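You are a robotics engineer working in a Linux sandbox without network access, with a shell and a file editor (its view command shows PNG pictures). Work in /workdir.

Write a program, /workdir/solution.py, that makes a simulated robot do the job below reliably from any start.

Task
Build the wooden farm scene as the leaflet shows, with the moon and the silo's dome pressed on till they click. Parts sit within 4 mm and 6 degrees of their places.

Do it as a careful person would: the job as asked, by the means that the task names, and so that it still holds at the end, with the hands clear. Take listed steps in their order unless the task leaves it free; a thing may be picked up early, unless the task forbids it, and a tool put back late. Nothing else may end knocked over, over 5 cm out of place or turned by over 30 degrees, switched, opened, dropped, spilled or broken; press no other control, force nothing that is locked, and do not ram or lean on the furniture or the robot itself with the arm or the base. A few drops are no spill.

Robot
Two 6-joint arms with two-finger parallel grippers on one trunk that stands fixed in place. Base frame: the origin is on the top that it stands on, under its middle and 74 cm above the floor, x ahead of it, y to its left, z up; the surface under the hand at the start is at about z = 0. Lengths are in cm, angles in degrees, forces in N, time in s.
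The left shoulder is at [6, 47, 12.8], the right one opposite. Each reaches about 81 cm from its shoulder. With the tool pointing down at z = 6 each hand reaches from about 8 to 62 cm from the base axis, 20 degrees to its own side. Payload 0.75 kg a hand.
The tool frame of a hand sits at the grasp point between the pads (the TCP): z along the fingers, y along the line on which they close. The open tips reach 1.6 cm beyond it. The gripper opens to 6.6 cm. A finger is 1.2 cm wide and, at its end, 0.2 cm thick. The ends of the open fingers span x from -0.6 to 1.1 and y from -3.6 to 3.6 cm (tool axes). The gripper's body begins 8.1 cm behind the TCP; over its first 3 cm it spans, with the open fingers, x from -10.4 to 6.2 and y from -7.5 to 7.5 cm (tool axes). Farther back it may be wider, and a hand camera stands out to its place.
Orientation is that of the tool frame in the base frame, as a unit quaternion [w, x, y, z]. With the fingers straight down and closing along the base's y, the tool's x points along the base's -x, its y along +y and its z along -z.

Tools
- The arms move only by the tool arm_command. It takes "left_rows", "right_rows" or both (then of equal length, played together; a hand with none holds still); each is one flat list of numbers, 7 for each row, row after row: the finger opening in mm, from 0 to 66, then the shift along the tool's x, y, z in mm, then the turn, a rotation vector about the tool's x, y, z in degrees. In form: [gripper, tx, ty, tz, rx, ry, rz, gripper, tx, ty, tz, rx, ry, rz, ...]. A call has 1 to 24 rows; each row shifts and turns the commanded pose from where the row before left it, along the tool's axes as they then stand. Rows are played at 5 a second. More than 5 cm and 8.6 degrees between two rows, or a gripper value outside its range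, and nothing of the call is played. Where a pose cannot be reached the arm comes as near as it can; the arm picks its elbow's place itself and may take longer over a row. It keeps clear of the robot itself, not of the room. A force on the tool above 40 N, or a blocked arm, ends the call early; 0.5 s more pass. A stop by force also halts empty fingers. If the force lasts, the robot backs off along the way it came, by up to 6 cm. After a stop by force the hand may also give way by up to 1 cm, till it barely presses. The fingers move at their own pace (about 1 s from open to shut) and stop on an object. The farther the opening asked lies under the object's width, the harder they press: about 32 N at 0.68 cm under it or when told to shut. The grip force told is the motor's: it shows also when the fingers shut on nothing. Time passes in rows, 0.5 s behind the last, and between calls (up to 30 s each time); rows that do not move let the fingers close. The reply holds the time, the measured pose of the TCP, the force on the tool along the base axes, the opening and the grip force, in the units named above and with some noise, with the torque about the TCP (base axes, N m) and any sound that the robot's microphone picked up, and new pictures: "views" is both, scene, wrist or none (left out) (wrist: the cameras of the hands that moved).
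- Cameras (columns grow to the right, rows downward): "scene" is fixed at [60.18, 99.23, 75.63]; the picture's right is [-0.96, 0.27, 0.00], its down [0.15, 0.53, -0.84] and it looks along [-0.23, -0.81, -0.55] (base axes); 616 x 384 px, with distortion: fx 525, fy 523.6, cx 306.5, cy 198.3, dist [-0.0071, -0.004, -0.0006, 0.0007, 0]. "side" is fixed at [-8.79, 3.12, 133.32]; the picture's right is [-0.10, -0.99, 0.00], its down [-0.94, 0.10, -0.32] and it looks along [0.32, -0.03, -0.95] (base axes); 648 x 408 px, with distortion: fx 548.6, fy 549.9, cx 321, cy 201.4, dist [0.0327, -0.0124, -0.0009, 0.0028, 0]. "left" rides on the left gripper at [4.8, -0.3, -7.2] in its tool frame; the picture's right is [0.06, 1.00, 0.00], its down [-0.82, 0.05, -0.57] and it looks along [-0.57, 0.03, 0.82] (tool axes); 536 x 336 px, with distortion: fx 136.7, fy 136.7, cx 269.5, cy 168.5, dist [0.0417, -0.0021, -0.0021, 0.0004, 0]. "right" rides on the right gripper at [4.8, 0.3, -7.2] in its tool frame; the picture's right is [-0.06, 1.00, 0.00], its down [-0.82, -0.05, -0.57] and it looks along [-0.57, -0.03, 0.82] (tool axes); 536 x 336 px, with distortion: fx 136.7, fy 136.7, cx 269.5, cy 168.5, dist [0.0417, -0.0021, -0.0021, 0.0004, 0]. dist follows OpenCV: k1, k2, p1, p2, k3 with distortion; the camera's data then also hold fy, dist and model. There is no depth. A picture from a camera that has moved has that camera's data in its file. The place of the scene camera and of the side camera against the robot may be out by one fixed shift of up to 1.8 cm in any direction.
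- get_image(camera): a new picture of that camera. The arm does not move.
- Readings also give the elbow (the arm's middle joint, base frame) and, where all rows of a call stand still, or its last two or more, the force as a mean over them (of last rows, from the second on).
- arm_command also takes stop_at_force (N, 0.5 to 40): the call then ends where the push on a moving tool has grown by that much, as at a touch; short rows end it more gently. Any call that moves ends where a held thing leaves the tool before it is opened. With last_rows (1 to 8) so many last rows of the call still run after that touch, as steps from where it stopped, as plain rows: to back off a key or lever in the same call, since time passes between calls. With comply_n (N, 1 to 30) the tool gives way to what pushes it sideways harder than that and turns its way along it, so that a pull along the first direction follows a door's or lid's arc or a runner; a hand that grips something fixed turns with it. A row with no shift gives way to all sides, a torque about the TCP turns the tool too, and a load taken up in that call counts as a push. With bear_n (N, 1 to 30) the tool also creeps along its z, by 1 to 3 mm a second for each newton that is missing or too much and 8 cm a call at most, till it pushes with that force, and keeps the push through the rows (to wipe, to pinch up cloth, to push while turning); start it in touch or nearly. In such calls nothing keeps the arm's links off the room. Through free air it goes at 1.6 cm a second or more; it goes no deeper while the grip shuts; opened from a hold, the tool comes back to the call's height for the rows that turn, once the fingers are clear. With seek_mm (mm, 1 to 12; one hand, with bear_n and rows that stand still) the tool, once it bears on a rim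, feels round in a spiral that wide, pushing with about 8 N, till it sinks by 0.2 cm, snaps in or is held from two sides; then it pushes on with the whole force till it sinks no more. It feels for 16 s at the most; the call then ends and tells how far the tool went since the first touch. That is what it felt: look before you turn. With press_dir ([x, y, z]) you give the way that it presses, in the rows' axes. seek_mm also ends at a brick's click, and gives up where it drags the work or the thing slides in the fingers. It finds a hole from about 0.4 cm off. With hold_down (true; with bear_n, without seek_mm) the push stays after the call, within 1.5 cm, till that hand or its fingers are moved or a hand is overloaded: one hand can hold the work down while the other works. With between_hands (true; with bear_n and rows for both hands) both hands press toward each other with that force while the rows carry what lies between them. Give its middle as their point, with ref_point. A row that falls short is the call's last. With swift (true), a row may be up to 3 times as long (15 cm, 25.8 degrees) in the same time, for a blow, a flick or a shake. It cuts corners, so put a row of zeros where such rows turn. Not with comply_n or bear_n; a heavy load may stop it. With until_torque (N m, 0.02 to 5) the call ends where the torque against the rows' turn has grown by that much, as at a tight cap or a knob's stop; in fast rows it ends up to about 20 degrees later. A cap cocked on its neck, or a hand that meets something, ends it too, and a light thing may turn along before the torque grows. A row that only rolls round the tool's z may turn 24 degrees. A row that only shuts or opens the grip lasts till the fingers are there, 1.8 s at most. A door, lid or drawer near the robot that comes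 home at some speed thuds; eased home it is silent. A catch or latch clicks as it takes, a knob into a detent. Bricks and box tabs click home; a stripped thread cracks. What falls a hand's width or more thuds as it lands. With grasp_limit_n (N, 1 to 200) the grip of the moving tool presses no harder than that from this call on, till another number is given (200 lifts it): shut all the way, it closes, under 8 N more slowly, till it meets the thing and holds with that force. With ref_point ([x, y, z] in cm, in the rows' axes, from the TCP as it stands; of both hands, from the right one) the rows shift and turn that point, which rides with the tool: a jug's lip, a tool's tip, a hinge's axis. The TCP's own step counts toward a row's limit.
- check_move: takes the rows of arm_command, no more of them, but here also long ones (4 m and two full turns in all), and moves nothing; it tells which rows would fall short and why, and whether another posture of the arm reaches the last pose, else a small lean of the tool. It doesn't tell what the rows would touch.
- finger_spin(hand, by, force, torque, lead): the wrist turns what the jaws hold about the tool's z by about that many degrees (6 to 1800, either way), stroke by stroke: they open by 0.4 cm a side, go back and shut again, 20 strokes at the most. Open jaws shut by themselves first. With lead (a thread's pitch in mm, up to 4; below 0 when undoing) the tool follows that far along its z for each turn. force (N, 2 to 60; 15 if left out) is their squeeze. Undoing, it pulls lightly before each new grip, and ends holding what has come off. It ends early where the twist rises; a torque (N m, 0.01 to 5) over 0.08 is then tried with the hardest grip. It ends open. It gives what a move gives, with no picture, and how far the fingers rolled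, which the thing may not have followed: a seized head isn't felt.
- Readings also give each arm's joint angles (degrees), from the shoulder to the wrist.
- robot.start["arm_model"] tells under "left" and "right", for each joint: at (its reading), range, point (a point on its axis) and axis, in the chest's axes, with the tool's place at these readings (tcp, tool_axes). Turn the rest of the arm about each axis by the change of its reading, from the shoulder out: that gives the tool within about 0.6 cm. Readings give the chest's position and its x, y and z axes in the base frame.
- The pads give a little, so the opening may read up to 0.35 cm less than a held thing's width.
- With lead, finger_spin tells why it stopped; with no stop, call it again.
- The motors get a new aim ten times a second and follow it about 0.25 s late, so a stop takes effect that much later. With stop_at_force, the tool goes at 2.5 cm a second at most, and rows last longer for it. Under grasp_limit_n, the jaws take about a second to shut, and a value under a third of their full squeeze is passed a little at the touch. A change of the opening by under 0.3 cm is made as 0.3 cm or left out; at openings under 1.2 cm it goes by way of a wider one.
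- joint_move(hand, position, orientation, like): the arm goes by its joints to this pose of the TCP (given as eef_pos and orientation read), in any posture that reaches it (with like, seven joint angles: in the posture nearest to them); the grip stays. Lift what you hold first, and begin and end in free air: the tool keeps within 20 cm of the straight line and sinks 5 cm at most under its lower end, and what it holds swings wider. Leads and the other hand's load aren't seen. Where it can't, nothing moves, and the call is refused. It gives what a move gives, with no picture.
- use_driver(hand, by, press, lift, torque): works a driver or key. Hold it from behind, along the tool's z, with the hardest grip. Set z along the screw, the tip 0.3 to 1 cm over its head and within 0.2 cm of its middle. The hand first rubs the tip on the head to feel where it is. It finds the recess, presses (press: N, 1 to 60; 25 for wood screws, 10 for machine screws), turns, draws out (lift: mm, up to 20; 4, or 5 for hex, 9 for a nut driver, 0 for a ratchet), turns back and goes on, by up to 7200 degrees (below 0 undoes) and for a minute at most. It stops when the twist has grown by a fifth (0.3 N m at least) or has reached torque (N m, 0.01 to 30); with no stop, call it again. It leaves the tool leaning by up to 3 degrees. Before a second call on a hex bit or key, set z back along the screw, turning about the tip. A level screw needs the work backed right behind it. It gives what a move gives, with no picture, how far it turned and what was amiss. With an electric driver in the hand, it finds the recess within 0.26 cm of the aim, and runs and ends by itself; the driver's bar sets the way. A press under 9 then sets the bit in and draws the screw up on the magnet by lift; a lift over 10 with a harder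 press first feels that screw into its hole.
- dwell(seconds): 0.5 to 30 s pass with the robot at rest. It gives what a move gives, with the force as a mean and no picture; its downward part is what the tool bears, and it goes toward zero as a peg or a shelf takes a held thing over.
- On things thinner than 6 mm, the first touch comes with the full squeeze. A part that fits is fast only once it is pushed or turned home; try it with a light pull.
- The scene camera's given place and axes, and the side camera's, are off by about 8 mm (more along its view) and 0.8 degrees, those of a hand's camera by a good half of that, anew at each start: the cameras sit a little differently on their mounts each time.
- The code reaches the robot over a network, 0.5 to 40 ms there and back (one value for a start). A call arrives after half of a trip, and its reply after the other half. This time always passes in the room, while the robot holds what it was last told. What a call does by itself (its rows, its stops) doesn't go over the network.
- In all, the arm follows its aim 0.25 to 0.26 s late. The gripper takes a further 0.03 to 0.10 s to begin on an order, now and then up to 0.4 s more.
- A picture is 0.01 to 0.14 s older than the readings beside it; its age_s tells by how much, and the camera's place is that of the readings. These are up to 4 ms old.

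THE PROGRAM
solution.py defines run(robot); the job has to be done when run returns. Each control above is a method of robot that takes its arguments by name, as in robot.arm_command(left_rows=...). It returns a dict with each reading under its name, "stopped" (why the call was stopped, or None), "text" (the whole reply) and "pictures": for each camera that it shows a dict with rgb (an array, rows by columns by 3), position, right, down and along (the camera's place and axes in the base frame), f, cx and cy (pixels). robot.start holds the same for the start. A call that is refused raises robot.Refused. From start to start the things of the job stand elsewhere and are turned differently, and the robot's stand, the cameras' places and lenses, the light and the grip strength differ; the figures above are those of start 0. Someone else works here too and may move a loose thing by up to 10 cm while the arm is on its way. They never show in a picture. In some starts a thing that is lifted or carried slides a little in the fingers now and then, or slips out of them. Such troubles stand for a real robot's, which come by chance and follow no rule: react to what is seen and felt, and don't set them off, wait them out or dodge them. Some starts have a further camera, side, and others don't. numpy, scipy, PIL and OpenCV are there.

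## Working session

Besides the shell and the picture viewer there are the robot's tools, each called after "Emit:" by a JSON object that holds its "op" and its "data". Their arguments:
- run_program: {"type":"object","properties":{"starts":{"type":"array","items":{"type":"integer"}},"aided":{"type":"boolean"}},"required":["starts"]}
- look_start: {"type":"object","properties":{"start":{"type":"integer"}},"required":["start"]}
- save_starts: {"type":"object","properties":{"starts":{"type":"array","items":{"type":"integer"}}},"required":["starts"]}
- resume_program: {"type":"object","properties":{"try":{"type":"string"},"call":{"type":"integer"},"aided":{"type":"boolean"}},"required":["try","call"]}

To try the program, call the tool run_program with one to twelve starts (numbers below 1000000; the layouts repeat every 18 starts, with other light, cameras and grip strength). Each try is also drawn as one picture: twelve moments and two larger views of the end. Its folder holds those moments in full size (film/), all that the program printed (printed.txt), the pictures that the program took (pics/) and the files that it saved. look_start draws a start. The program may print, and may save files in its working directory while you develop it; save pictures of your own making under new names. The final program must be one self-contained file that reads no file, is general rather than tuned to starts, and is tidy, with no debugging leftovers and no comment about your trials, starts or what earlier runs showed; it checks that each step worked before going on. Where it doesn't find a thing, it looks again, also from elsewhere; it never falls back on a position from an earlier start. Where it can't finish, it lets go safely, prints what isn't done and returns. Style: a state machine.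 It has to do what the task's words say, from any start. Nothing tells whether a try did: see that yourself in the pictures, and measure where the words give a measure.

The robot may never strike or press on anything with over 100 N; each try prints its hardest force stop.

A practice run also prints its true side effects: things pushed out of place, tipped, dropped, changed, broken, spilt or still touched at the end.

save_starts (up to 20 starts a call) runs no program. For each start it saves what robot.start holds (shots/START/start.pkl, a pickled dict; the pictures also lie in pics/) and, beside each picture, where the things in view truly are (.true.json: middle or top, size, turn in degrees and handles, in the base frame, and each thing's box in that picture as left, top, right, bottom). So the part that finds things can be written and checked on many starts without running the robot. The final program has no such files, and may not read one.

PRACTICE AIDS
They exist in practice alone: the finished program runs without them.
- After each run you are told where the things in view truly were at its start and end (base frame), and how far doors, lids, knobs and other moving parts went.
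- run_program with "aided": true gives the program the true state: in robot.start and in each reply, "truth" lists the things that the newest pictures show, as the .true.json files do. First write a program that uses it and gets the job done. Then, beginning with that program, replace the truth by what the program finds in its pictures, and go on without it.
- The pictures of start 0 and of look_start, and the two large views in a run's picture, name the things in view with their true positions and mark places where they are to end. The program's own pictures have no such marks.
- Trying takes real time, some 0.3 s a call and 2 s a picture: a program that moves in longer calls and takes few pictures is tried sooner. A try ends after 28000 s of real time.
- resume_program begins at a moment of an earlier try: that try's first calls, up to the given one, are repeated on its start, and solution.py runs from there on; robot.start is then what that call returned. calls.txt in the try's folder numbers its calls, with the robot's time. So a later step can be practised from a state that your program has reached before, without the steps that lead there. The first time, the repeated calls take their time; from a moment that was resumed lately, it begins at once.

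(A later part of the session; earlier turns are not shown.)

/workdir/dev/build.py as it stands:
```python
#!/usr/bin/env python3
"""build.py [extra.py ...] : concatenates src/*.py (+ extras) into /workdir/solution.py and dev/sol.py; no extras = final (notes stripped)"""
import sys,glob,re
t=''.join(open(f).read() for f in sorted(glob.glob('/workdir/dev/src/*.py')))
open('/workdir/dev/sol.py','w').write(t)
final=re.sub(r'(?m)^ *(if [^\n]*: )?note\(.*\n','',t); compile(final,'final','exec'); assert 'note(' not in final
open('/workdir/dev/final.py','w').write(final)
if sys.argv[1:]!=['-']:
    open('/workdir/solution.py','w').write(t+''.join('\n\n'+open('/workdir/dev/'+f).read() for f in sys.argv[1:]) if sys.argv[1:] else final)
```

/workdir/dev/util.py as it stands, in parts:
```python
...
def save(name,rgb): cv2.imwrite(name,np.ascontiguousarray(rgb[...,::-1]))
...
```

```bash
cd /workdir; cat dev/src/h_job.py
```

```text
# ---------------------------------------------------------------- the job

State = Enum("State", """CALIBRATE SURVEY CHOOSE TURN LOCATE PLAN PICK EXAMINE HAND_OVER SET_DOWN CARRY INSERT RELEASE
                         PRESS CLAMP SQUEEZE CHECK INSPECT RECOVER GIVE_UP FINISH DONE""")
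PATIENCE = 7


class Groping:
    """Where a seat is likely to be, around where it was seen, after the touches that missed it."""

    def __init__(self, middle=(0, 0)):
        self.spots = np.mgrid[-0.4:0.41:0.02, -0.4:0.41:0.02].transpose(1, 2, 0)
        self.odds = (1 + (norm(self.spots - middle) / 0.16) ** 2) ** -3

    def chances(self):
        chances = cv2.GaussianBlur(self.odds, (0, 0), 2.5)
        return chances / chances.max()

    def best(self):
        return self.spots.reshape(-1, 2)[self.chances().argmax()]

    def worth(self, spot):
        return self.chances().flat[norm(self.spots - spot).argmin()]

    def missed(self, spot):
        self.odds *= 1 - 0.75 * np.exp(-0.5 * (norm(self.spots - spot) / 0.06) ** 2)


class Job:
    """The state machine: each state is the method of that name, which returns the next state.

    CALIBRATE, SURVEY                   find the arms' true joint angles, the plinth and the parts
    CHOOSE, TURN                        name the next part; first slide the plinth round to face the robot
    LOCATE, PLAN, PICK                  measure the part, choose the hands and take it
    EXAMINE                             look whether it has turned in the fingers
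    HAND_OVER, SET_DOWN                 change the grasp, where none serves both to take and to put
    CARRY, INSERT, RELEASE, CHECK       seat it and look whether it sits right
    CLAMP, SQUEEZE                      put on the moon and make it click; PRESS makes the dome click
    INSPECT, FINISH                     look over the whole scene and park the arms
    RECOVER, GIVE_UP                    follow a step that did not work
    """

    def __init__(self, robot):
        self.scene = Scene()
        self.plinth, self.parts = self.scene.plinth, self.scene.parts
        self.rig = Rig(robot, self.scene.bodies)
        self.arms = list(self.rig.arms.values())
        self.state, self.part, self.calibrated = State.CALIBRATE, None, False
        self.sightings, self.setbacks, self.trouble = [], Counter(), None
        self.views, self.viewer, self.taken_from = [], None, None
        self.way = self.take = self.put = self.spin = self.jaws = None

    def step(self):
        try:
            self.state = getattr(self, self.state.name.lower())()
        except Exception as mishap:
            note("SETBACK", self.state.name, self.part and self.part.name, mishap, "" if isinstance(mishap, Setback) else traceback.format_exc()[-700:])
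            self.trouble = mishap if self.state is not State.RECOVER else self.trouble
            self.setbacks[self.part] += 1
            self.state = State.RECOVER if self.setbacks[self.part] <= PATIENCE else State.GIVE_UP

    def listen(self):
        """Whether the part has been heard to click."""
        self.part.clicked |= self.rig.heard and self.part.name in CLICKING
        self.rig.heard = False
        return self.part.clicked

    @property
    def elsewhere(self):
        """By how many degrees to go round for a look, so that no two attempts see a part from the same side."""
        return (0, 30, -30, 60, -60)[self.setbacks[self.part] % 5]

    def sight(self, arm, shots):
        self.rig.park(self.rig.other(arm))
        outward = self.outward(arm, self.plinth.centre)
        for azimuth, slant, distance, roll in shots:
            if self.rig.face(arm, self.plinth.pose[:3, 3], heading(outward + azimuth, slant), distance, roll):
                guess = sight_plinth(self.rig.view(arm), self.plinth.shape, self.plinth.pose if self.sightings else None)
                if guess:
                    first = self.plinth.pose if self.sightings else guess.pose
                    self.sightings.append((arm, arm.motors, guess.edges[0]))
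                    self.plinth.pose, misses = calibrate(self.arms, self.sightings, first)
                    if misses.max() > 0.6:
                        raise Setback("the views of the plinth do not agree")
        if sum(owner is arm for owner, _, _ in self.sightings) < 2:
            raise Setback("the plinth is not found")
        note("misses", misses.max(), len(misses))

    def find_rack(self):
        scene = self.scene
        for arm, read, edges in self.sightings:
            edges.view.pose, edges.view.slack = arm.frames(read + arm.offsets)[-1] @ arm.mount, (0.04, 0.15)
        guess = sight_rack([edges.view for _, _, edges in self.sightings], self.parts, [(self.plinth.shape, self.plinth.pose)])
        note("rack", guess.quality, len(self.sightings))
        if guess.quality < 0.3:
            raise Setback("the boards are not found")
        for body in (scene.rack, scene.mat, scene.leaflet, scene.bag):
            body.pose = guess.pose
        for name, at in RACK.items():
            self.parts[name].pose = guess.pose @ shift(*at, MAT)

    def calibrate(self):
        """Looks at the plinth from many sides with both hands; where no picture shows it, they look across the table for it."""
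        scene, rig = self.scene, self.rig
        patches = [green_patch(rig.view(arm, rig.robot.start["pictures"][arm.hand])) for arm in self.arms]
        area, place = max(patches, key=lambda patch: patch[0])
        self.plinth.pose = place if area > 60 and not self.setbacks else shift(35, self.elsewhere / 3, DECK)
        self.sightings = []
        for arm in self.arms[::-1]:
            self.sight(arm, [(0, 15, 31, 0), (70, 35, 34, 80), (-70, 35, 34, -80), (0, 45, 38, 20)])
        self.find_rack()
        del scene.unseen[1:]
        for arm in self.arms:
            self.sight(arm, [(0, 0, 20, -100), (90, 40, 22, 0), (-90, 40, 22, 0), (0, 30, 21, 120)])
        self.find_rack()
        ground = scene.ground(pitch=2)
        for arm in self.arms:
            views = [edges.view for owner, _, edges in self.sightings if owner is arm]
            arm.tint = colour_cast(views, ground[ground[:, 2] == MAT], scene.things())
        self.calibrated = True
        return State.SURVEY

    def sweep(self, points, distance, most=14):
        """Views from about this distance that show each of these points twice, as far as so many views can."""
        rig, views, others = self.rig, [], self.scene.things()
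        wanted, near = np.full(len(points), 2.0), norm(points[:, None] - points) < 11
        for _ in range(most):
            cluster = near[(near @ wanted ** 2).argmax()]
            if (wanted[cluster] ** 2).sum() < 10:
                break
            spot = np.average(points[cluster], 0, wanted[cluster] ** 2)
            arm = min(self.arms, key=lambda a: norm(a.shoulder - spot))
            rig.park(rig.other(arm))
            way = heading(self.outward(arm, spot) + 50 * (-1) ** len(views) + self.elsewhere, 20)
            if rig.face(arm, spot, way, distance, shown=lambda eye: np.average(unhidden(eye, points[cluster], others), 0, wanted[cluster])):
                view = rig.view(arm)
                eye = view.pose[:3, 3]
                close = norm(points - eye) < 1.45 * distance
                wanted -= close * view.inside(view.project(points), 20) * unhidden(eye, points, view.screens + others, 0.3)
                views.append(view)
            wanted = np.maximum(wanted - 0.3 * cluster, 0)
        return views

    def survey(self):
        """Looks for the parts that have no known pose: first where they are likely to be, then all over the table."""
        scene, views = self.scene, []
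        points = scene.ground(pitch=3) + 1.5 * EZ
        if self.part and self.part.last_seen is not None:
            likely = norm((points - self.part.last_seen)[:, :2]) < 16
        else:
            likely = apply(inv(scene.rack.pose), points)[:, 0] > 14
        for region, distance, least in ((likely, 26, PLAIN), (~likely, 26, PLAIN), (likely, 21, LIKE)):
            if scene.missing:
                views += self.sweep(points[region], distance)
                scene.unseen = []
                scene.identify(views, least)
        if scene.missing:
            raise Setback(f"the {scene.missing[0].name} is not found")
        return State.CHOOSE

    @staticmethod
    def outward(arm, point):
        return np.arctan2(*(point - arm.shoulder)[1::-1]) / DEG

    @property
    def due(self):
        return [part for part in self.parts.values() if not part.seated]

    def choose(self):
        """The leaflet's next part; but first the plinth has to face the robot, and nothing may be left behind it."""
        self.part, *later = self.due or [None]
        if not self.part:
            return State.INSPECT
        if self.part.name == "sky" and abs(self.scene.askew) > SQUARE:
            self.part = next(iter(self.scene.swing()[1]), None)
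        elif self.part.name == "sky":
            self.part = next((p for p in later if p.pose is not None and self.scene.shut_in(p, self.arms)), self.part)
        return State.LOCATE if self.part else State.TURN

    def find_plinth(self, views):
        """Measures the plinth anew. Returns by how many cm it has moved."""
        before = self.plinth.pose
        if not self.scene.refind_plinth(views):
            raise Setback("the plinth is not where it was")
        return norm(apply(self.plinth.pose - before, self.plinth.shape.corners)).max()

    def turn(self):
        """Takes the plinth by its back edge and slides it round, as far as one grasp allows."""
        rig, plinth = self.rig, self.plinth
        path = self.scene.swing()[0]
        arm, grasp, count = towing(self.arms, path, Obstacles(self.scene.things(plinth)))
        note("NB tow", arm.hand, count, len(path), round(180 - tilt_of(grasp)))
        rig.park(rig.other(arm))
        rig.grip(arm, WIDEST)
        if not count or not rig.travel(arm, arm.solve(plinth.pose @ grasp @ shift(z=-STAND_OFF))):
            raise Setback("there is no way to the plinth")
        if self.find_plinth([rig.view(arm)]) > 1:
            raise Setback("the plinth has moved")
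        tool = plinth.pose @ shift(y=0.28) @ grasp
        for back in (STAND_OFF, 3.5, 2.2, 1.5, 1.1, 0.5, 0, 0, 0):
            if back or arm.tool[2, 3] > tool[2, 3] + 0.2:
                rig.steer(arm, tool @ shift(z=-back))
        rig.grip(arm, 0)
        note("grip", arm.width, gap(inv(plinth.pose @ grasp) @ arm.tool, np.eye(4)) / DEGS)
        for place in path[(count - 1) % 2:count:2]:
            if abs(arm.width - PLINTH_SPAN) > 0.4 or arm.tool[2, 3] > tool[2, 3] + 0.4:
                break
            rig.steer(arm, place @ grasp, blind=True)
            plinth.pose = level(arm.tool @ inv(grasp), DECK)
            note("tow", gap(place @ grasp, arm.tool) / DEGS, arm.width, arm.force)
        self.let_go(arm, PLINTH_SPAN + 0.3)
        rig.grip(arm, WIDEST)
        self.find_plinth([rig.view(arm)])
        if norm(gap(plinth.pose, path[0]) * [1, 1, 0, 0, 0, 20]) < 2:
            raise Setback("the plinth does not turn")
        return State.CHOOSE

    def look_at(self, arm, part, way, distance=19, also=()):
        """A close view of a part from about this way, or None."""
        other = self.rig.other(arm)
        screens = self.scene.things(part) + other.bodies()
        points = apply(part.pose, part.shape.points[::len(part.shape.points) // 30])
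        if self.rig.face(arm, part.centre, way, distance, shown=lambda eye: unhidden(eye, points, screens).mean(), also=also):
            return self.rig.view(arm)

    def locate(self):
        """Measures the part from close by, and looks around if it is not where it was."""
        part, scene = self.part, self.scene
        if part.pose is None:
            return State.SURVEY
        arm = self.viewer = min(self.arms, key=lambda a: norm(a.shoulder - part.centre))
        self.rig.park(self.rig.other(arm))
        outward = self.outward(arm, part.centre)
        if part.name in SLOTS:
            outward = yaw_of(part.pose) + 90
        if part.name in FRONTS:
            outward += wrap(yaw_of(part.pose) + 90 - outward, 180)
        self.views = []
        for side in (45, -45, 0, 100, -100):
            self.views += filter(None, [self.look_at(arm, part, heading(outward + side + self.elsewhere / 2, 45), 15 + part.shape.radius)])
            if len(self.views) < 2:
                continue
            guess = refind(part, part.pose, self.views, scene.things(part))
            note("located", resemblance(guess, part.colour), guess.change / DEGS)
            buried = apply(guess.pose, part.shape.corners)[:, 2].min() < scene.floor(apply(guess.pose, part.shape.centre)) - 2
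            merit = resemblance(guess, part.colour)
            if buried or merit < LIKE:
                return self.look_around()
            part.pose, part.doubtful = guess.pose, part.doubtful and merit < PLAIN
            evidence = front_evidence(part, self.views, scene.things(part)) if part.name in FRONTS else 1
            if abs(evidence) > 0.1:
                part.pose = part.pose @ turn(EZ, 180 * (evidence < 0))
                if part is self.due[0] and part.misfit[0] < 2.5:
                    self.measure(self.views, Guess(part.shape, part.pose, (0.3, 0.3, 0.5, 4, 4, 4)))
                    if not self.listen() and part.perched:
                        return State.PRESS
                    part.seated = part.sits_right
                return State.CHOOSE if part.seated else State.PLAN
        raise Setback(f"the {part.name} cannot be seen well")

    def lose(self):
        """Forgets where the part is; where it was only a poor match, that was probably something else."""
        part = self.part
        if part.doubtful:
            part.false_leads.append(part.centre)
        else:
            part.last_seen = part.centre
        part.pose, part.doubtful = None, False

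    def look_around(self):
        part, scene = self.part, self.scene
        ground = scene.ground(part, scene.rack)
        merit, place = search(part, self.views, ground[norm((ground - part.centre)[:, :2]) < 15], scene.things(part))
        note("around", merit)
        self.lose()
        part.pose = place if merit > PLAIN else None
        raise Setback(f"the {part.name} is not where it was")

    def plan(self):
        """Chooses hands and grasps. A block that keeps giving trouble in the hand is set down, to be looked at afresh."""
        part = self.part
        if self.listen():
            raise Setback(f"the {part.name} has clicked but is not seen at its place")
        target = self.scene.target(part)
        for arm in self.arms if part.name == "moon" and part.carrier.seated else ():
            clamp = self.clamp_stance(self.rig.other(arm), [])
            if clamp:
                target.special[arm] = target.obstacles.plus(clamp.arm.bodies(clamp.arm.solve(clamp.tool), WIDEST))
< truncated lines 291-459 >
...n hand", guess.quality, guess.expected, gap(inv(arm.tool) @ guess.pose @ inv(arm.hold), np.eye(4)) / DEGS)
        if guess.quality < (0.4 if part.long else 0.28):
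            raise Setback(f"the {part.name} is not seen in the hand")
        hold = inv(arm.tool) @ guess.pose
        arm.hold = hold if part.swivels else squared(hold, inv(arm.grasp.tool))
        part.pose = arm.tool @ arm.hold
        return Guess(part.shape, part.pose, firm, arm.tool)

    def measure(self, views, guess):
        """Fits a guess of the part together with what it goes onto."""
        def attempt(reaches):
            under = {self.plinth: Guess(self.plinth.shape, self.plinth.pose, (0.4, 0.4, 0.15, 0.3, 0.3, 1))}
            under.setdefault(carrier, Guess(carrier.shape, carrier.pose, carrier.play, carrier.pose))
            return under, fit(views, list(under.values()), others + [(part.shape, part.pose)], reaches)

        part, carrier, scene = self.part, self.part.carrier, self.scene
        others = scene.things(part, carrier, self.plinth)
        under, places = max(map(attempt, APPROACHES), key=lambda found: sum(g.quality for g in found[0].values()))
        fit(views, [guess, *under.values()], others, (3, 2, 1.5), places=places)
        note("measure", guess.quality, guess.change / DEGS, *[x for g in under.values() for x in (g.quality, g.change / DEGS)][-2:])
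        note("pq", under[self.plinth].quality, under[self.plinth].expected, under[part.carrier].quality, under[part.carrier].expected)
        if under[self.plinth].quality < 0.4 and self.find_plinth(views) > 0.5:
            raise Setback("the plinth has moved")
        for body, found in under.items():
            scene.move(body, found.pose)
        part.pose = guess.pose

    def both_views(self):
        views = [self.rig.view(self.put.arm), self.rig.view(self.rig.other(self.put.arm))]
        views[0].slack, views[1].slack = (0.01, 0.03), (0.1, 0.25)
        return views

    def align(self, thoroughly=False):
        """Measures, with both cameras, the held part against what it goes onto; if thoroughly, also from a third side."""
        arm, views = self.put.arm, self.both_views()
        if thoroughly:
            self.observe(views[1])
            views = self.both_views() + views[1:]
        self.measure(views, self.find_in_hand(arm, views))
        arm.hold = inv(arm.tool) @ self.part.pose
        home = arm.bodies(arm.solve(self.over(0), within=False))
        if not arm.reaches(self.over(0)) or Obstacles(self.scene.things()).clearance(home, 0.1) < -0.35:
            raise Setback(f"the {self.part.name} has shifted in the fingers")

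    @property
    def offset(self):
        """Where the held part is in the axes of its seat."""
        return (inv(self.part.goal) @ self.part.pose)[:3, 3]

    def hover(self, groping):
        """Brings the part just over a likely spot."""
        part, rig, arm = self.part, self.rig, self.put.arm
        spot, axes = groping.best(), part.goal[:3, :3]
        for height in (0.75, 0.45):
            rig.steer(arm, self.over(part.depth + height, *spot))
        for enough in np.linspace(0.85, 0.4, 8):
            height = self.offset[2] - part.depth
            bears = height < 0.02 or (enough < 0.8 and arm.lag @ axes[:, 2] < -0.25)
            if bears or (height < 0.24 and groping.worth(self.offset[:2]) > enough):
                break
            lowered = arm.solve(shift(*axes[:, 2] * 0.7 * min(0, 0.16 - height)) @ arm.tool, within=False)
            rig.follow(arm, [lowered + arm.nimble(part.pose[:3, 3]) @ axes[:, :2] @ (spot - self.offset[:2]) * 0.7])

    def sink(self):
        """Lowers the part till it bears, only lightly if that is on the rim; tells whether it is home."""
        part, rig, arm = self.part, self.rig, self.put.arm
        start, height, up = arm.tool, self.offset[2], part.goal[:3, 2]
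        arm.meant = arm.q
        for aim in np.arange(max(part.depth - 0.3, height - 0.5), -0.9, -0.2):
            before = self.offset[2]
            rig.steer(arm, shift(*up * (aim - height)) @ start, blind=True)
            now = self.offset[2]
            enough = 0.3 if abs(now - part.depth + 0.01) < 0.06 else 0.45 if now < 0.2 else 0.8
            if now - aim > enough + 0.3 * (before - now > 0.05):
                break
        return self.offset[2] < (0.45 if part.name == "dome" else 0.2)

    def gone_in(self):
        """Looks whether the part has sunk into its seat, rather than jammed or given way in the fingers."""
        arm = self.put.arm
        self.rig.relax(arm)
        views = self.both_views()
        with contextlib.suppress(Setback):
            self.measure(views, self.find_in_hand(arm, views))
        arm.hold = inv(arm.tool) @ self.part.pose
        note("gone in" if norm(self.offset) < 0.6 and self.part.misfit[1] < (10 if self.offset[2] < 0.35 else 4) else "NB not in", self.offset, *self.part.misfit)
        return norm(self.offset) < 0.6 and self.part.misfit[1] < (10 if self.offset[2] < 0.35 else 4)

    def insert(self):
        """Tries likely spots till the part sinks in, and begins afresh from another view after every few."""
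        part, rig, arm = self.part, self.rig, self.put.arm
        self.observe()
        for series in range(3):
            # A sinking hand strays away from its shoulder.
            groping = Groping((0.08 if part.long else 0.04) * unit(apply(inv(part.goal), arm.shoulder)[:2]))
            for touch in range(7):
                self.align(part.swivels or (series and not touch))
                self.hover(groping)
                spot = self.offset
                home = self.sink()
                note("hop", spot - [0, 0, part.depth], self.offset - [0, 0, part.depth])
                if home and self.gone_in():
                    return State.RELEASE
                if not home and self.offset[2] > part.depth + 0.5:
                    raise Setback(f"the {part.name} meets something above its place")
                if home and part.long:
                    # A board that tips on the rim leans toward its slot.
                    groping = Groping(groping.best() + (np.clip(part.pose[:3, 2] @ part.goal[:3, 0], -0.06, 0.06), 0))
                else:
                    groping.missed((spot + self.offset)[:2] / 2)
                rig.steer(arm, shift(*part.goal[:3, 2] * (part.depth + 1.1 - self.offset[2])) @ arm.tool, blind=True)
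        raise Setback(f"the {part.name} does not go in")

    def press(self):
        """Sets both fingertips on the dome and pushes, harder and harder and straight down, till it clicks."""
        part, rig = self.part, self.rig
        touches = [Grasp(shift(z=0.85) @ turn(EY, 180 + slant) @ shift(-0.3, 0, -1.3 - TIP), (None, EY, 1.3), abs(slant) / 8)
                   for slant in range(-12, 13, 4)]
        found = carries(self.arms, touches, [Station(part.goal @ part.turns, Obstacles(self.scene.things(part)), 0 * EZ)])
        if not found:
            raise Setback("no hand can press on the dome")
        arm, home = found[0][1][0].arm, found[0][1][0].tool
        rig.park(rig.other(arm))
        if not rig.travel(arm, arm.solve(home @ shift(z=-STAND_OFF))):
            raise Setback("there is no way to the dome")
        rig.grip(arm, touches[0].width)
        for height in (3.5, 2.2, 1.4, 0.9, 0.5):
            rig.steer(arm, shift(z=height) @ home)
        while not self.listen() and arm.lag[2] > -9 and arm.force[2] < 35 and norm(gap(home, arm.tool)[:3]) < 0.9:
            drift = gap(home, arm.tool)
            rig.steer(arm, nudge(arm.frames(arm.meant)[-1], 0.7 * drift * [1, 1, 0, 1, 1, 1] - [0, 0, 0.4, 0, 0, 0]), blind=True)
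            note("press", gap(arm.tool, home)[:3], arm.lag, arm.force, arm.width)
        note("NB snap" if part.clicked else "NB no snap", round(arm.lag[2], 1), arm.force[2])
        for height in (0.5, 2, STAND_OFF):
            rig.steer(arm, shift(z=height) @ home, blind=True)
        rig.grip(arm, WIDEST)
        if not part.clicked:
            raise Setback("the dome does not click")
        return State.CHECK

    def straddle(self, stance):
        if not stance or not self.rig.travel(stance.arm, stance.arm.solve(stance.tool @ shift(z=-8))):
            raise Setback("a hand cannot get round the moon")
        self.rig.grip(stance.arm, WIDEST)
        for back in (8, 5, 3, 1.5, 0.6, 0):
            self.rig.steer(stance.arm, stance.tool @ shift(z=-back))
        return stance

    def clamp(self):
        """The moon tips the sky back in its slot, and the free hand closes gently on the two, till the peg enters."""
        part, sky, rig, arm = self.part, self.part.carrier, self.rig, self.put.arm
        helper = rig.other(arm)
        for _ in range(3):
            self.observe()
            self.align()
            sky.pose = sky.pose @ turn(EX, -1.5 - gap(inv(sky.goal) @ sky.pose, np.eye(4))[3] / DEG)
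            rig.steer(arm, self.over(part.depth + 0.9))
            self.jaws = self.straddle(self.clamp_stance(helper, arm.bodies(arm.solve(self.over(0), within=False))))
            groping = Groping((0, -0.02))
            for _ in range(6):
                self.hover(groping)
                spot = self.offset
                for opening in (2.9, 2.55, 2.2):
                    rig.grip(helper, opening)
                note("hop", spot - [0, 0, part.depth], helper.width)
                if helper.width < 2.3:
                    return State.SQUEEZE
                groping.missed(spot[:2])
                rig.grip(helper, self.jaws.opening)
                rig.steer(arm, self.over(part.depth + 0.9), blind=True)
            rig.steer(arm, self.over(part.depth + 1.6))
            self.let_go(helper, self.jaws.opening, self.jaws.tool)
            sky.pose = sky.pose @ turn(EX, 1.5)
        raise Setback("the moon does not go onto its peg")

    def squeeze(self):
        """Presses the moon and the sky together between the fingers, if need be of both hands, so that the plinth feels no push."""
        rig, arm, helper = self.rig, self.put.arm, self.jaws.arm
        rig.grip(helper, 0)
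        note("clamped" if self.listen() else "NB no snap", helper.width)
        self.let_go(arm, self.put.opening)
        self.scene.held = None
        if not self.listen():
            second = self.straddle(self.clamp_stance(arm, helper.bodies(), circle(0, 0, 1.3, 8)))
            rig.grip(arm, 0)
            note("NB second", self.listen(), arm.width, helper.width)
            self.let_go(arm, second.opening, second.tool)
        self.let_go(helper, self.jaws.opening, self.jaws.tool)
        self.part.carrier.pose = self.part.carrier.goal
        return State.CHECK

    def release(self):
        self.let_go(self.put.arm, self.put.opening, self.over(self.offset[2]))
        self.scene.held = None
        return State.CHECK

    def check(self):
        part, views = self.part, self.both_views()
        guess = best_fit(views, part.shape, [part.goal @ self.spin, part.pose], (0.3, 0.3, 0.5, 4, 4, 4), self.scene.things(part))
        self.measure(views, guess)
        note("CHECK", guess.quality, self.offset, *part.misfit)
        if not self.listen() and part.perched:
            return State.PRESS
        if not part.sits_right or (guess.quality < 0.35 and not part.clicked):
            raise Setback(f"the {part.name} does not sit right")
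        part.seated = True
        return State.CHOOSE

    def inspect(self):
        """Looks over the finished scene; a part that is no longer at its place becomes due again."""
        rig, scene, views = self.rig, self.scene, []
        for arm in self.arms:
            rig.park(rig.other(arm))
            for azimuth, slant in ((self.outward(arm, self.plinth.centre), 45), (yaw_of(self.plinth.pose) + 90, 25)):
                if rig.face(arm, self.plinth.centre + 4 * EZ, heading(azimuth, slant), 24):
                    views.append(rig.view(arm))
        self.find_plinth(views)
        for part in self.parts.values():
            guess = best_fit(views, part.shape, [part.pose @ turn(EZ, yaw) for yaw in (0, -3, 3)], part.play, scene.things(part), part.pose)
            note("NB final" if guess.quality < 0.45 else "final", part.name, guess.quality, guess.expected, gap(inv(part.goal) @ guess.pose, np.eye(4)) / DEGS)
            part.pose = guess.pose
            part.seated = part.clicked or guess.expected < 15 or (guess.quality > 0.25 and part.twist < 5.7)
            if not part.seated:
                self.part = part
                raise Setback(f"the {part.name} is no longer at its place")
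        return State.FINISH

    def recover(self):
        """Backs the hands out after a step that did not work, and takes the job up again."""
        rig, part, self.way = self.rig, self.part, None
        for arm in self.arms:
            if arm.load and (self.listen() or not arm.holding):
                arm.load = None
        holders = [arm for arm in self.arms if arm.load]
        if self.scene.held and not holders:
            self.scene.held, part.pose = None, part.goal if part.misfit[0] < 3 else self.taken_from
        for arm in sorted(self.arms, key=lambda a: a in holders):
            if rig.obstacles(arm).clearance(arm.bodies(hold=arm.carried)) < 1:
                if arm in holders and (len(holders) == 1 or arm is self.put.arm):
                    rig.relax(arm)
                    self.lift(arm, 2.5 * (part.goal[:3, 2] if part.misfit[0] < 3 else EZ))
                else:
                    self.let_go(arm, arm.width + 0.8)
        if self.calibrated:
            self.scene.refind_plinth([rig.view(arm) for arm in self.arms])
        if part and part.doubtful:
            self.lose()
        if part:
            return State.EXAMINE if holders else State.LOCATE
        return State.SURVEY if self.calibrated else State.CALIBRATE

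    def give_up(self):
        """Says what is left, and sets down what is held: in a clearing, or else on what lies under it."""
        print(f"Stopped because {self.trouble}. Not done: {', '.join(part.name for part in self.due) or 'the last look'}.")
            self.recover()
            way = self.scene.held and self.scene.way_out(self.part, self.arms)
            if way:
                self.put = way.put
                self.set_down()
        for arm in self.arms:
                while arm.load and arm.lag[2] > -0.8:
                    self.rig.steer(arm, shift(z=-0.5) @ arm.frames(arm.meant)[-1], blind=True)
                if arm.load:
                    self.let_go(arm, arm.width + 1)
        return State.FINISH

    def finish(self):
        for arm in 2 * self.arms:
                self.rig.park(arm)
        return State.DONE


def run(robot):
    job = Job(robot)
    while job.state is not State.DONE:
        job.step()
```

```bash
cd /workdir; tail -30 runs/055_start130/notes.txt | cut -c1-200; ls runs/055_start118/film | tail -5; python3 -c "
from PIL import Image
import glob
ims=[]
for s in (118,116,119):
    f=sorted(glob.glob(f'runs/055_start{s}/pics/*.png'))[-2:]
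    print(f)
    ims+= [Image.open(x).convert('RGB').resize((400,250)) for x in f]
W=Image.new('RGB',(800,750))
for i,im in enumerate(ims): W.paste(im,((i%2)*400,(i//2)*250))
W.save('dev/o.png')
"
```

```text
CHECK 0.76 [ 0.03  0.07 -0.11] 0.12 0.22
== CHOOSE sky call 157 cpu 25
== LOCATE moon call 157 cpu 25
located 0.67 [ 0.03 -0.18  0.17  7.44  1.07  0.15]
NB LIE
== PLAN moon call 167 cpu 25
plan right right True 8.89 (0, 0, 0.65)
== PICK moon call 167 cpu 29
again 0.59 42.47 67.50 [ 0.03 -0.   -0.08  0.74  0.53  1.78]
grip 3.26 [ 0.12  0.09  0.01 -0.46  0.16 -0.15]
== SET_DOWN moon call 184 cpu 29
down [ 0.    0.02 -0.05]
down [-0.    0.1  -0.09]
down [-0.01  0.06 -0.22]
down [-0.01  0.01 -0.38]
down [ 0.02 -0.08 -0.49]
== CHOOSE moon call 202 cpu 29
== LOCATE moon call 202 cpu 29
located 0.72 [ 0.23 -0.33  0.01 -1.92  4.86  1.21]
== PLAN moon call 210 cpu 30
plan right right False 3.90 (0, 0, 0.85)
== PICK moon call 210 cpu 33
again 0.78 37.66 43.00 [-0.   -0.   -0.02  0.09  0.14 -0.39]
grip 3.30 [0.16 0.05 0.14 0.07 0.3  0.12]
Traceback (most recent call last):
  File "solution.py", line 2516, in drive
    elif j.state is State.CARRY: LIE.pop(); p.pose=shift(*p.centre); j.put=j.scene.way_out(p,j.arms).put; j.state=State.SET_DOWN; note('NB LAID')
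                                                                           ^^^^^^^^^^^^^^^^^^^^^^^^^^^^^
AttributeError: 'NoneType' object has no attribute 'put'

07_761s.png
08_936s.png
09_1158s.png
10_1354s.png
11_1631s.png
['runs/055_start118/pics/990_right.png', 'runs/055_start118/pics/994_left.png']
['runs/055_start116/pics/992_right.png', 'runs/055_start116/pics/996_right.png']
['runs/055_start119/pics/993_right.png', 'runs/055_start119/pics/998_right.png']
```

```bash
cd /workdir; sed -n 288,462p dev/src/h_job.py
```

```text
            clamp = self.clamp_stance(self.rig.other(arm), [])
            if clamp:
                target.special[arm] = target.obstacles.plus(clamp.arm.bodies(clamp.arm.solve(clamp.tool), WIDEST))
        afresh = bool(self.scene.held) and self.setbacks[part] > 2 and part.name not in SLOTS
        self.way = self.scene.way(part, self.arms, target, afresh or part is not self.due[0])
        self.setbacks[part] += bool(self.way and self.way.aside)
        if not self.way or self.setbacks[part] > PATIENCE:
            raise Setback(f"no hand can bring the {part.name} to its place")
        self.take, self.put = self.way.take, self.way.put
        note("plan", self.take.arm.hand, self.put.arm.hand, self.way.aside, self.way.cost, self.put.grasp.pinch[0])
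        return self.onward if self.scene.held else State.PICK

    @property
    def onward(self):
        return State.HAND_OVER if self.way.between else State.SET_DOWN if self.way.aside else State.CARRY

    def clamp_stance(self, arm, bodies, spots=((0, 0),)):
        """How this arm can get its fingers round the sky and one of these spots of the moon, clear of these bodies."""
        sky = self.parts["sky"]
        station = Station([sky.pose], Obstacles(self.scene.things(sky, self.parts["moon"]) + bodies), 0 * EZ)
        found = carries([arm], grasps(sky, [(apply(MOON_PEG, (*spot, 1)), EY, 4.2) for spot in spots]), [station])
        return found[0][1][0] if found else None

    def seize(self, stance):
        """Closes the fingers on the part, after a last look from just before it."""
        part, rig, arm, grasp = self.part, self.rig, stance.arm, stance.grasp
        rig.grip(arm, WIDEST)
        if not rig.travel(arm, arm.solve(part.pose @ grasp.tool @ shift(z=-STAND_OFF))):
            raise Setback(f"there is no way to the {part.name}")
        rig.steer(arm, part.pose @ grasp.tool @ shift(z=-STAND_OFF))
        for view in self.views if arm is not self.viewer else ():
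            view.slack = 0.3, 0.3
        guess = best_fit([rig.view(arm)] + self.views, part.shape, [part.pose], (0.3, 0.3, 0.1, 1, 1, 3), self.scene.things(part))
        note("again", guess.quality, guess.edges[0].borne_out, guess.edges[0].boldness.sum(), guess.change / DEGS)
        if guess.edges[0].borne_out < 0.3 * guess.edges[0].boldness.sum():
            raise Setback(f"the {part.name} is not where it was")
        tool = guess.pose @ grasp.tool
        rig.grip(arm, stance.opening)
        for back in (3.5, 2.2, 1.2, 0.5, 0):
            rig.steer(arm, tool @ shift(z=-back))
        rig.grip(arm, 0)
        note("grip", arm.width, gap(inv(tool) @ arm.tool, np.eye(4)) / DEGS)
        if abs(arm.width - grasp.width + 0.1) > 0.4:
            raise Setback(f"the fingers did not close on the {part.name}")
        arm.load, arm.grasp, arm.hold = part, grasp, squared(inv(arm.tool) @ guess.pose, inv(grasp.tool))
        self.scene.held, part.doubtful = part, False

    def let_go(self, arm, opening, tool=None):
        """Opens the hand and backs it out, as far as there is room behind it, from this pose or else from where it is."""
        self.rig.relax(arm)
        tool = arm.tool if tool is None else tool
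        self.rig.grip(arm, opening)
        arm.load = None
        fixed = Obstacles(self.scene.fixed)
        for backed in (tool @ shift(z=-back) for back in (0, 0.5, 1.5, 3, STAND_OFF)):
            if arm.reaches(backed) and fixed.clearance(arm.bodies(arm.solve(backed, within=False))[2:], 0.2) >= 0.2:
                self.rig.steer(arm, backed)

    def lift(self, arm, way):
        tool = arm.frames(arm.meant)[-1]
        for share in (0.12, 0.3, 0.5, 1):
            self.rig.steer(arm, shift(*way * share) @ tool, blind=True)

    def pick(self):
        arm = self.take.arm
        self.rig.park(self.rig.other(arm))
        self.part.pose = self.taken_from = self.take.place
        self.seize(self.take)
        self.lift(arm, LIFT)
        overhang = norm((self.part.centre - arm.tool[:3, 3])[:2])
        return State.EXAMINE if self.part.long and overhang > 3 else self.onward

    def side_view(self, arm, toward, also=()):
        """Lets the other hand look at what this one holds, across the fingers and somewhat this way. Returns both hands' views."""
        part, self.viewer = self.part, self.rig.other(arm)
        side = arm.tool[:3, 1] * np.sign(arm.tool[:3, 1] @ (part.centre - self.viewer.shoulder))
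        self.views = list(filter(None, [self.look_at(self.viewer, part, unit(side + 0.5 * toward), max(17, 2 * part.shape.radius), also)]))
        return self.views + [self.rig.view(arm)]

    def examine(self):
        """Looks how the part lies in the fingers, and lifts it till it is seen to hang free."""
        part, arm = self.part, next(arm for arm in self.arms if arm.load)
        before = arm.hold
        for _ in range(4):
            views = self.side_view(arm, -EZ, arm.bodies(arm.solve(shift(*LIFT) @ arm.tool, within=False)))
            if len(views) < 2:
                break
            with contextlib.suppress(Setback):
                self.find_in_hand(arm, views)
                if Obstacles(self.scene.things()).clearance([(part.shape, part.pose)], 0.5) >= 0.5:
                    break
            self.lift(arm, LIFT)
        self.rig.park(self.viewer)
        moved = norm(apply(arm.hold - before, part.shape.corners)).max()
        note("NB examined" if moved > 1 or _ else "examined", moved, _, len(views))
        return self.onward if self.way and moved < 1 else State.PLAN

    def set_down(self):
        part, rig, arm = self.part, self.rig, self.put.arm
        tool = self.put.place @ inv(arm.hold)
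        if not rig.travel(arm, arm.solve(shift(*LIFT) @ tool)):
            raise Setback(f"there is no way to a free spot for the {part.name}")
        for height in (2, 1, 0.5):
            rig.steer(arm, shift(z=height) @ tool)
        for height in np.arange(0.2, -1.3, -0.2):
            rig.steer(arm, shift(z=height) @ tool, blind=True)
            note("down", arm.lag)
            if arm.lag[2] < -0.4:
                break
        self.let_go(arm, self.put.opening)
        self.scene.held = None
        return State.CHOOSE

    def hand_over(self):
        rig, (giving, taking) = self.rig, self.way.between
        giver = giving.arm
        if not rig.travel(giver, giver.solve(giving.place @ inv(giver.hold))):
            raise Setback("there is no way to the other hand")
        self.find_in_hand(giver, self.side_view(giver, taking.tool[:3, 2]))
        self.seize(taking)
        self.let_go(giver, giving.opening)
        rig.park(giver)
        return State.PLAN if self.way.aside else State.CARRY

    def over(self, height, x=0, y=0):
        """The tool's pose with the held part this far above its seat."""
        return self.part.goal @ shift(x, y, height) @ self.spin @ inv(self.put.arm.hold)

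    def carry(self):
        part, rig, arm = self.part, self.rig, self.put.arm
        self.spin = inv(part.goal) @ self.put.place
        if not any(rig.travel(arm, arm.solve(self.over(part.depth + height))) for height in (3, 2.2, 1.5)):
            raise Setback(f"there is no way to the place of the {part.name}")
        for height in (min(2, self.offset[2] - part.depth), 1.3):
            rig.steer(arm, self.over(part.depth + height))
        return State.CLAMP if part.name == "moon" else State.INSERT

    def observe(self, before=None):
        """Brings the free hand's camera to where it sees the held part over its seat, and from another side than before."""
        def shown(eye):
            sides = [unit((point - part.centre)[:2]) for point in (eye, before.pose[:3, 3])] if before else (EX, -EX)
            return unhidden(eye, points, screens, 0.5 if part.swivels else 0.08).mean() * min(1, 0.3 + 0.7 * norm(sides[0] - sides[1]))

        part, arm = self.part, self.put.arm
        other = self.rig.other(arm)
        side = arm.tool[:3, 1] * [1, 1, 0]
        back = self.plinth.pose[:3, 1]
        way = unit(side * np.sign(side @ (back + 0.5 * unit(part.centre - other.shoulder))) + 0.4 * back - 0.8 * EZ)
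        way = apply(turn(EZ, self.elsewhere), way)
        screens = self.scene.things() + arm.bodies()
        points = part.shape.points[part.shape.points[:, 2] < (part.depth if part.swivels else np.inf)]
        points = apply(part.pose, points[::len(points) // 30])
        home = arm.bodies(arm.solve(self.over(0), within=False))
        middle = (part.centre + part.pose[:3, 3]) / 2
        if not self.rig.face(other, middle, way, 13 + 0.6 * part.shape.radius, shown=shown, also=home, room=2) and not before:
            raise Setback(f"the {part.name} cannot be seen at its place")

    def find_in_hand(self, arm, views):
        """Measures how the part lies in this hand: as before, unless the views tell otherwise. Returns a guess to refine."""
        part, others = self.part, self.scene.things()
        roll, pitch, axes = (4, 4, np.eye(3)) if part.swivels else (0.7, 1.2, [EY])
        firm, loose = (0.12, 0.04, 0.12, roll, pitch, roll), (0.4, 0.04, 0.4, roll, 5, roll)
        guess = best_fit(views, part.shape, [arm.tool @ arm.hold], firm, others, arm.tool)
        for reach, angles in [(0.3, (6, 12)), (0.9, (18, 36)), (1.5, range(27, 140, 12))][:3 if part.long else 2]:
            slides = [shift(x, 0, z) for x, z in [(0, 0), *circle(0, 0, reach, 6)]]
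            slides += [PAD @ turn(axis, way * angle) @ inv(PAD) for axis in axes for angle in angles for way in (1, -1)]
            moved = best_fit(views, part.shape, [arm.tool @ slide @ arm.hold for slide in slides], loose, others, arm.tool)
            note("stick", guess.quality, guess.expected, moved.quality, moved.expected)
            guess = moved if moved.quality > guess.quality + 0.05 and moved.borne_out > guess.borne_out else guess
            if guess.quality > (0.8 if part.swivels else 0.5):
                break
        note("in hand", guess.quality, guess.expected, gap(inv(arm.tool) @ guess.pose @ inv(arm.hold), np.eye(4)) / DEGS)
        if guess.quality < (0.4 if part.long else 0.28):
            raise Setback(f"the {part.name} is not seen in the hand")
        hold = inv(arm.tool) @ guess.pose
```

```bash
cd /workdir; python3 -c "
from PIL import Image
import glob,re
ims=[]
for s in (118,116,119):
    f=sorted(glob.glob(f'runs/055_start{s}/pics/*.png'),key=lambda x:int(x.split('/')[-1].split('_')[0]))[-2:]
    print(f)
    ims+= [Image.open(x).convert('RGB').resize((480,300)) for x in f]
W=Image.new('RGB',(960,900))
for i,im in enumerate(ims): W.paste(im,((i%2)*480,(i//2)*300))
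W.save('dev/o.png')
"; grep "snap\|clamped" runs/055_start11[689]/notes.txt; cd dev; python3 build.py; cd ..; wc -l solution.py; awk 'length>140' solution.py; python3 -c "import solution"; grep -n "note(\|traceback\|DEGS\|pickle\|open(" solution.py
```

```text
['runs/055_start118/pics/1217_left.png', 'runs/055_start118/pics/1218_right.png']
['runs/055_start116/pics/1251_left.png', 'runs/055_start116/pics/1252_right.png']
['runs/055_start119/pics/1229_right.png', 'runs/055_start119/pics/1230_left.png']
runs/055_start116/notes.txt:clamped 1.74
runs/055_start116/notes.txt:NB snap -2.50 30.90
runs/055_start118/notes.txt:clamped 1.73
runs/055_start118/notes.txt:NB snap -2.00 20.60
runs/055_start119/notes.txt:clamped 1.71
runs/055_start119/notes.txt:NB snap -1.30 15.80
2406 solution.py
659:    def into_the_open(q):
678:    nodes += [q for end in (arm.q, goal) * effort for q in into_the_open(end)]
```

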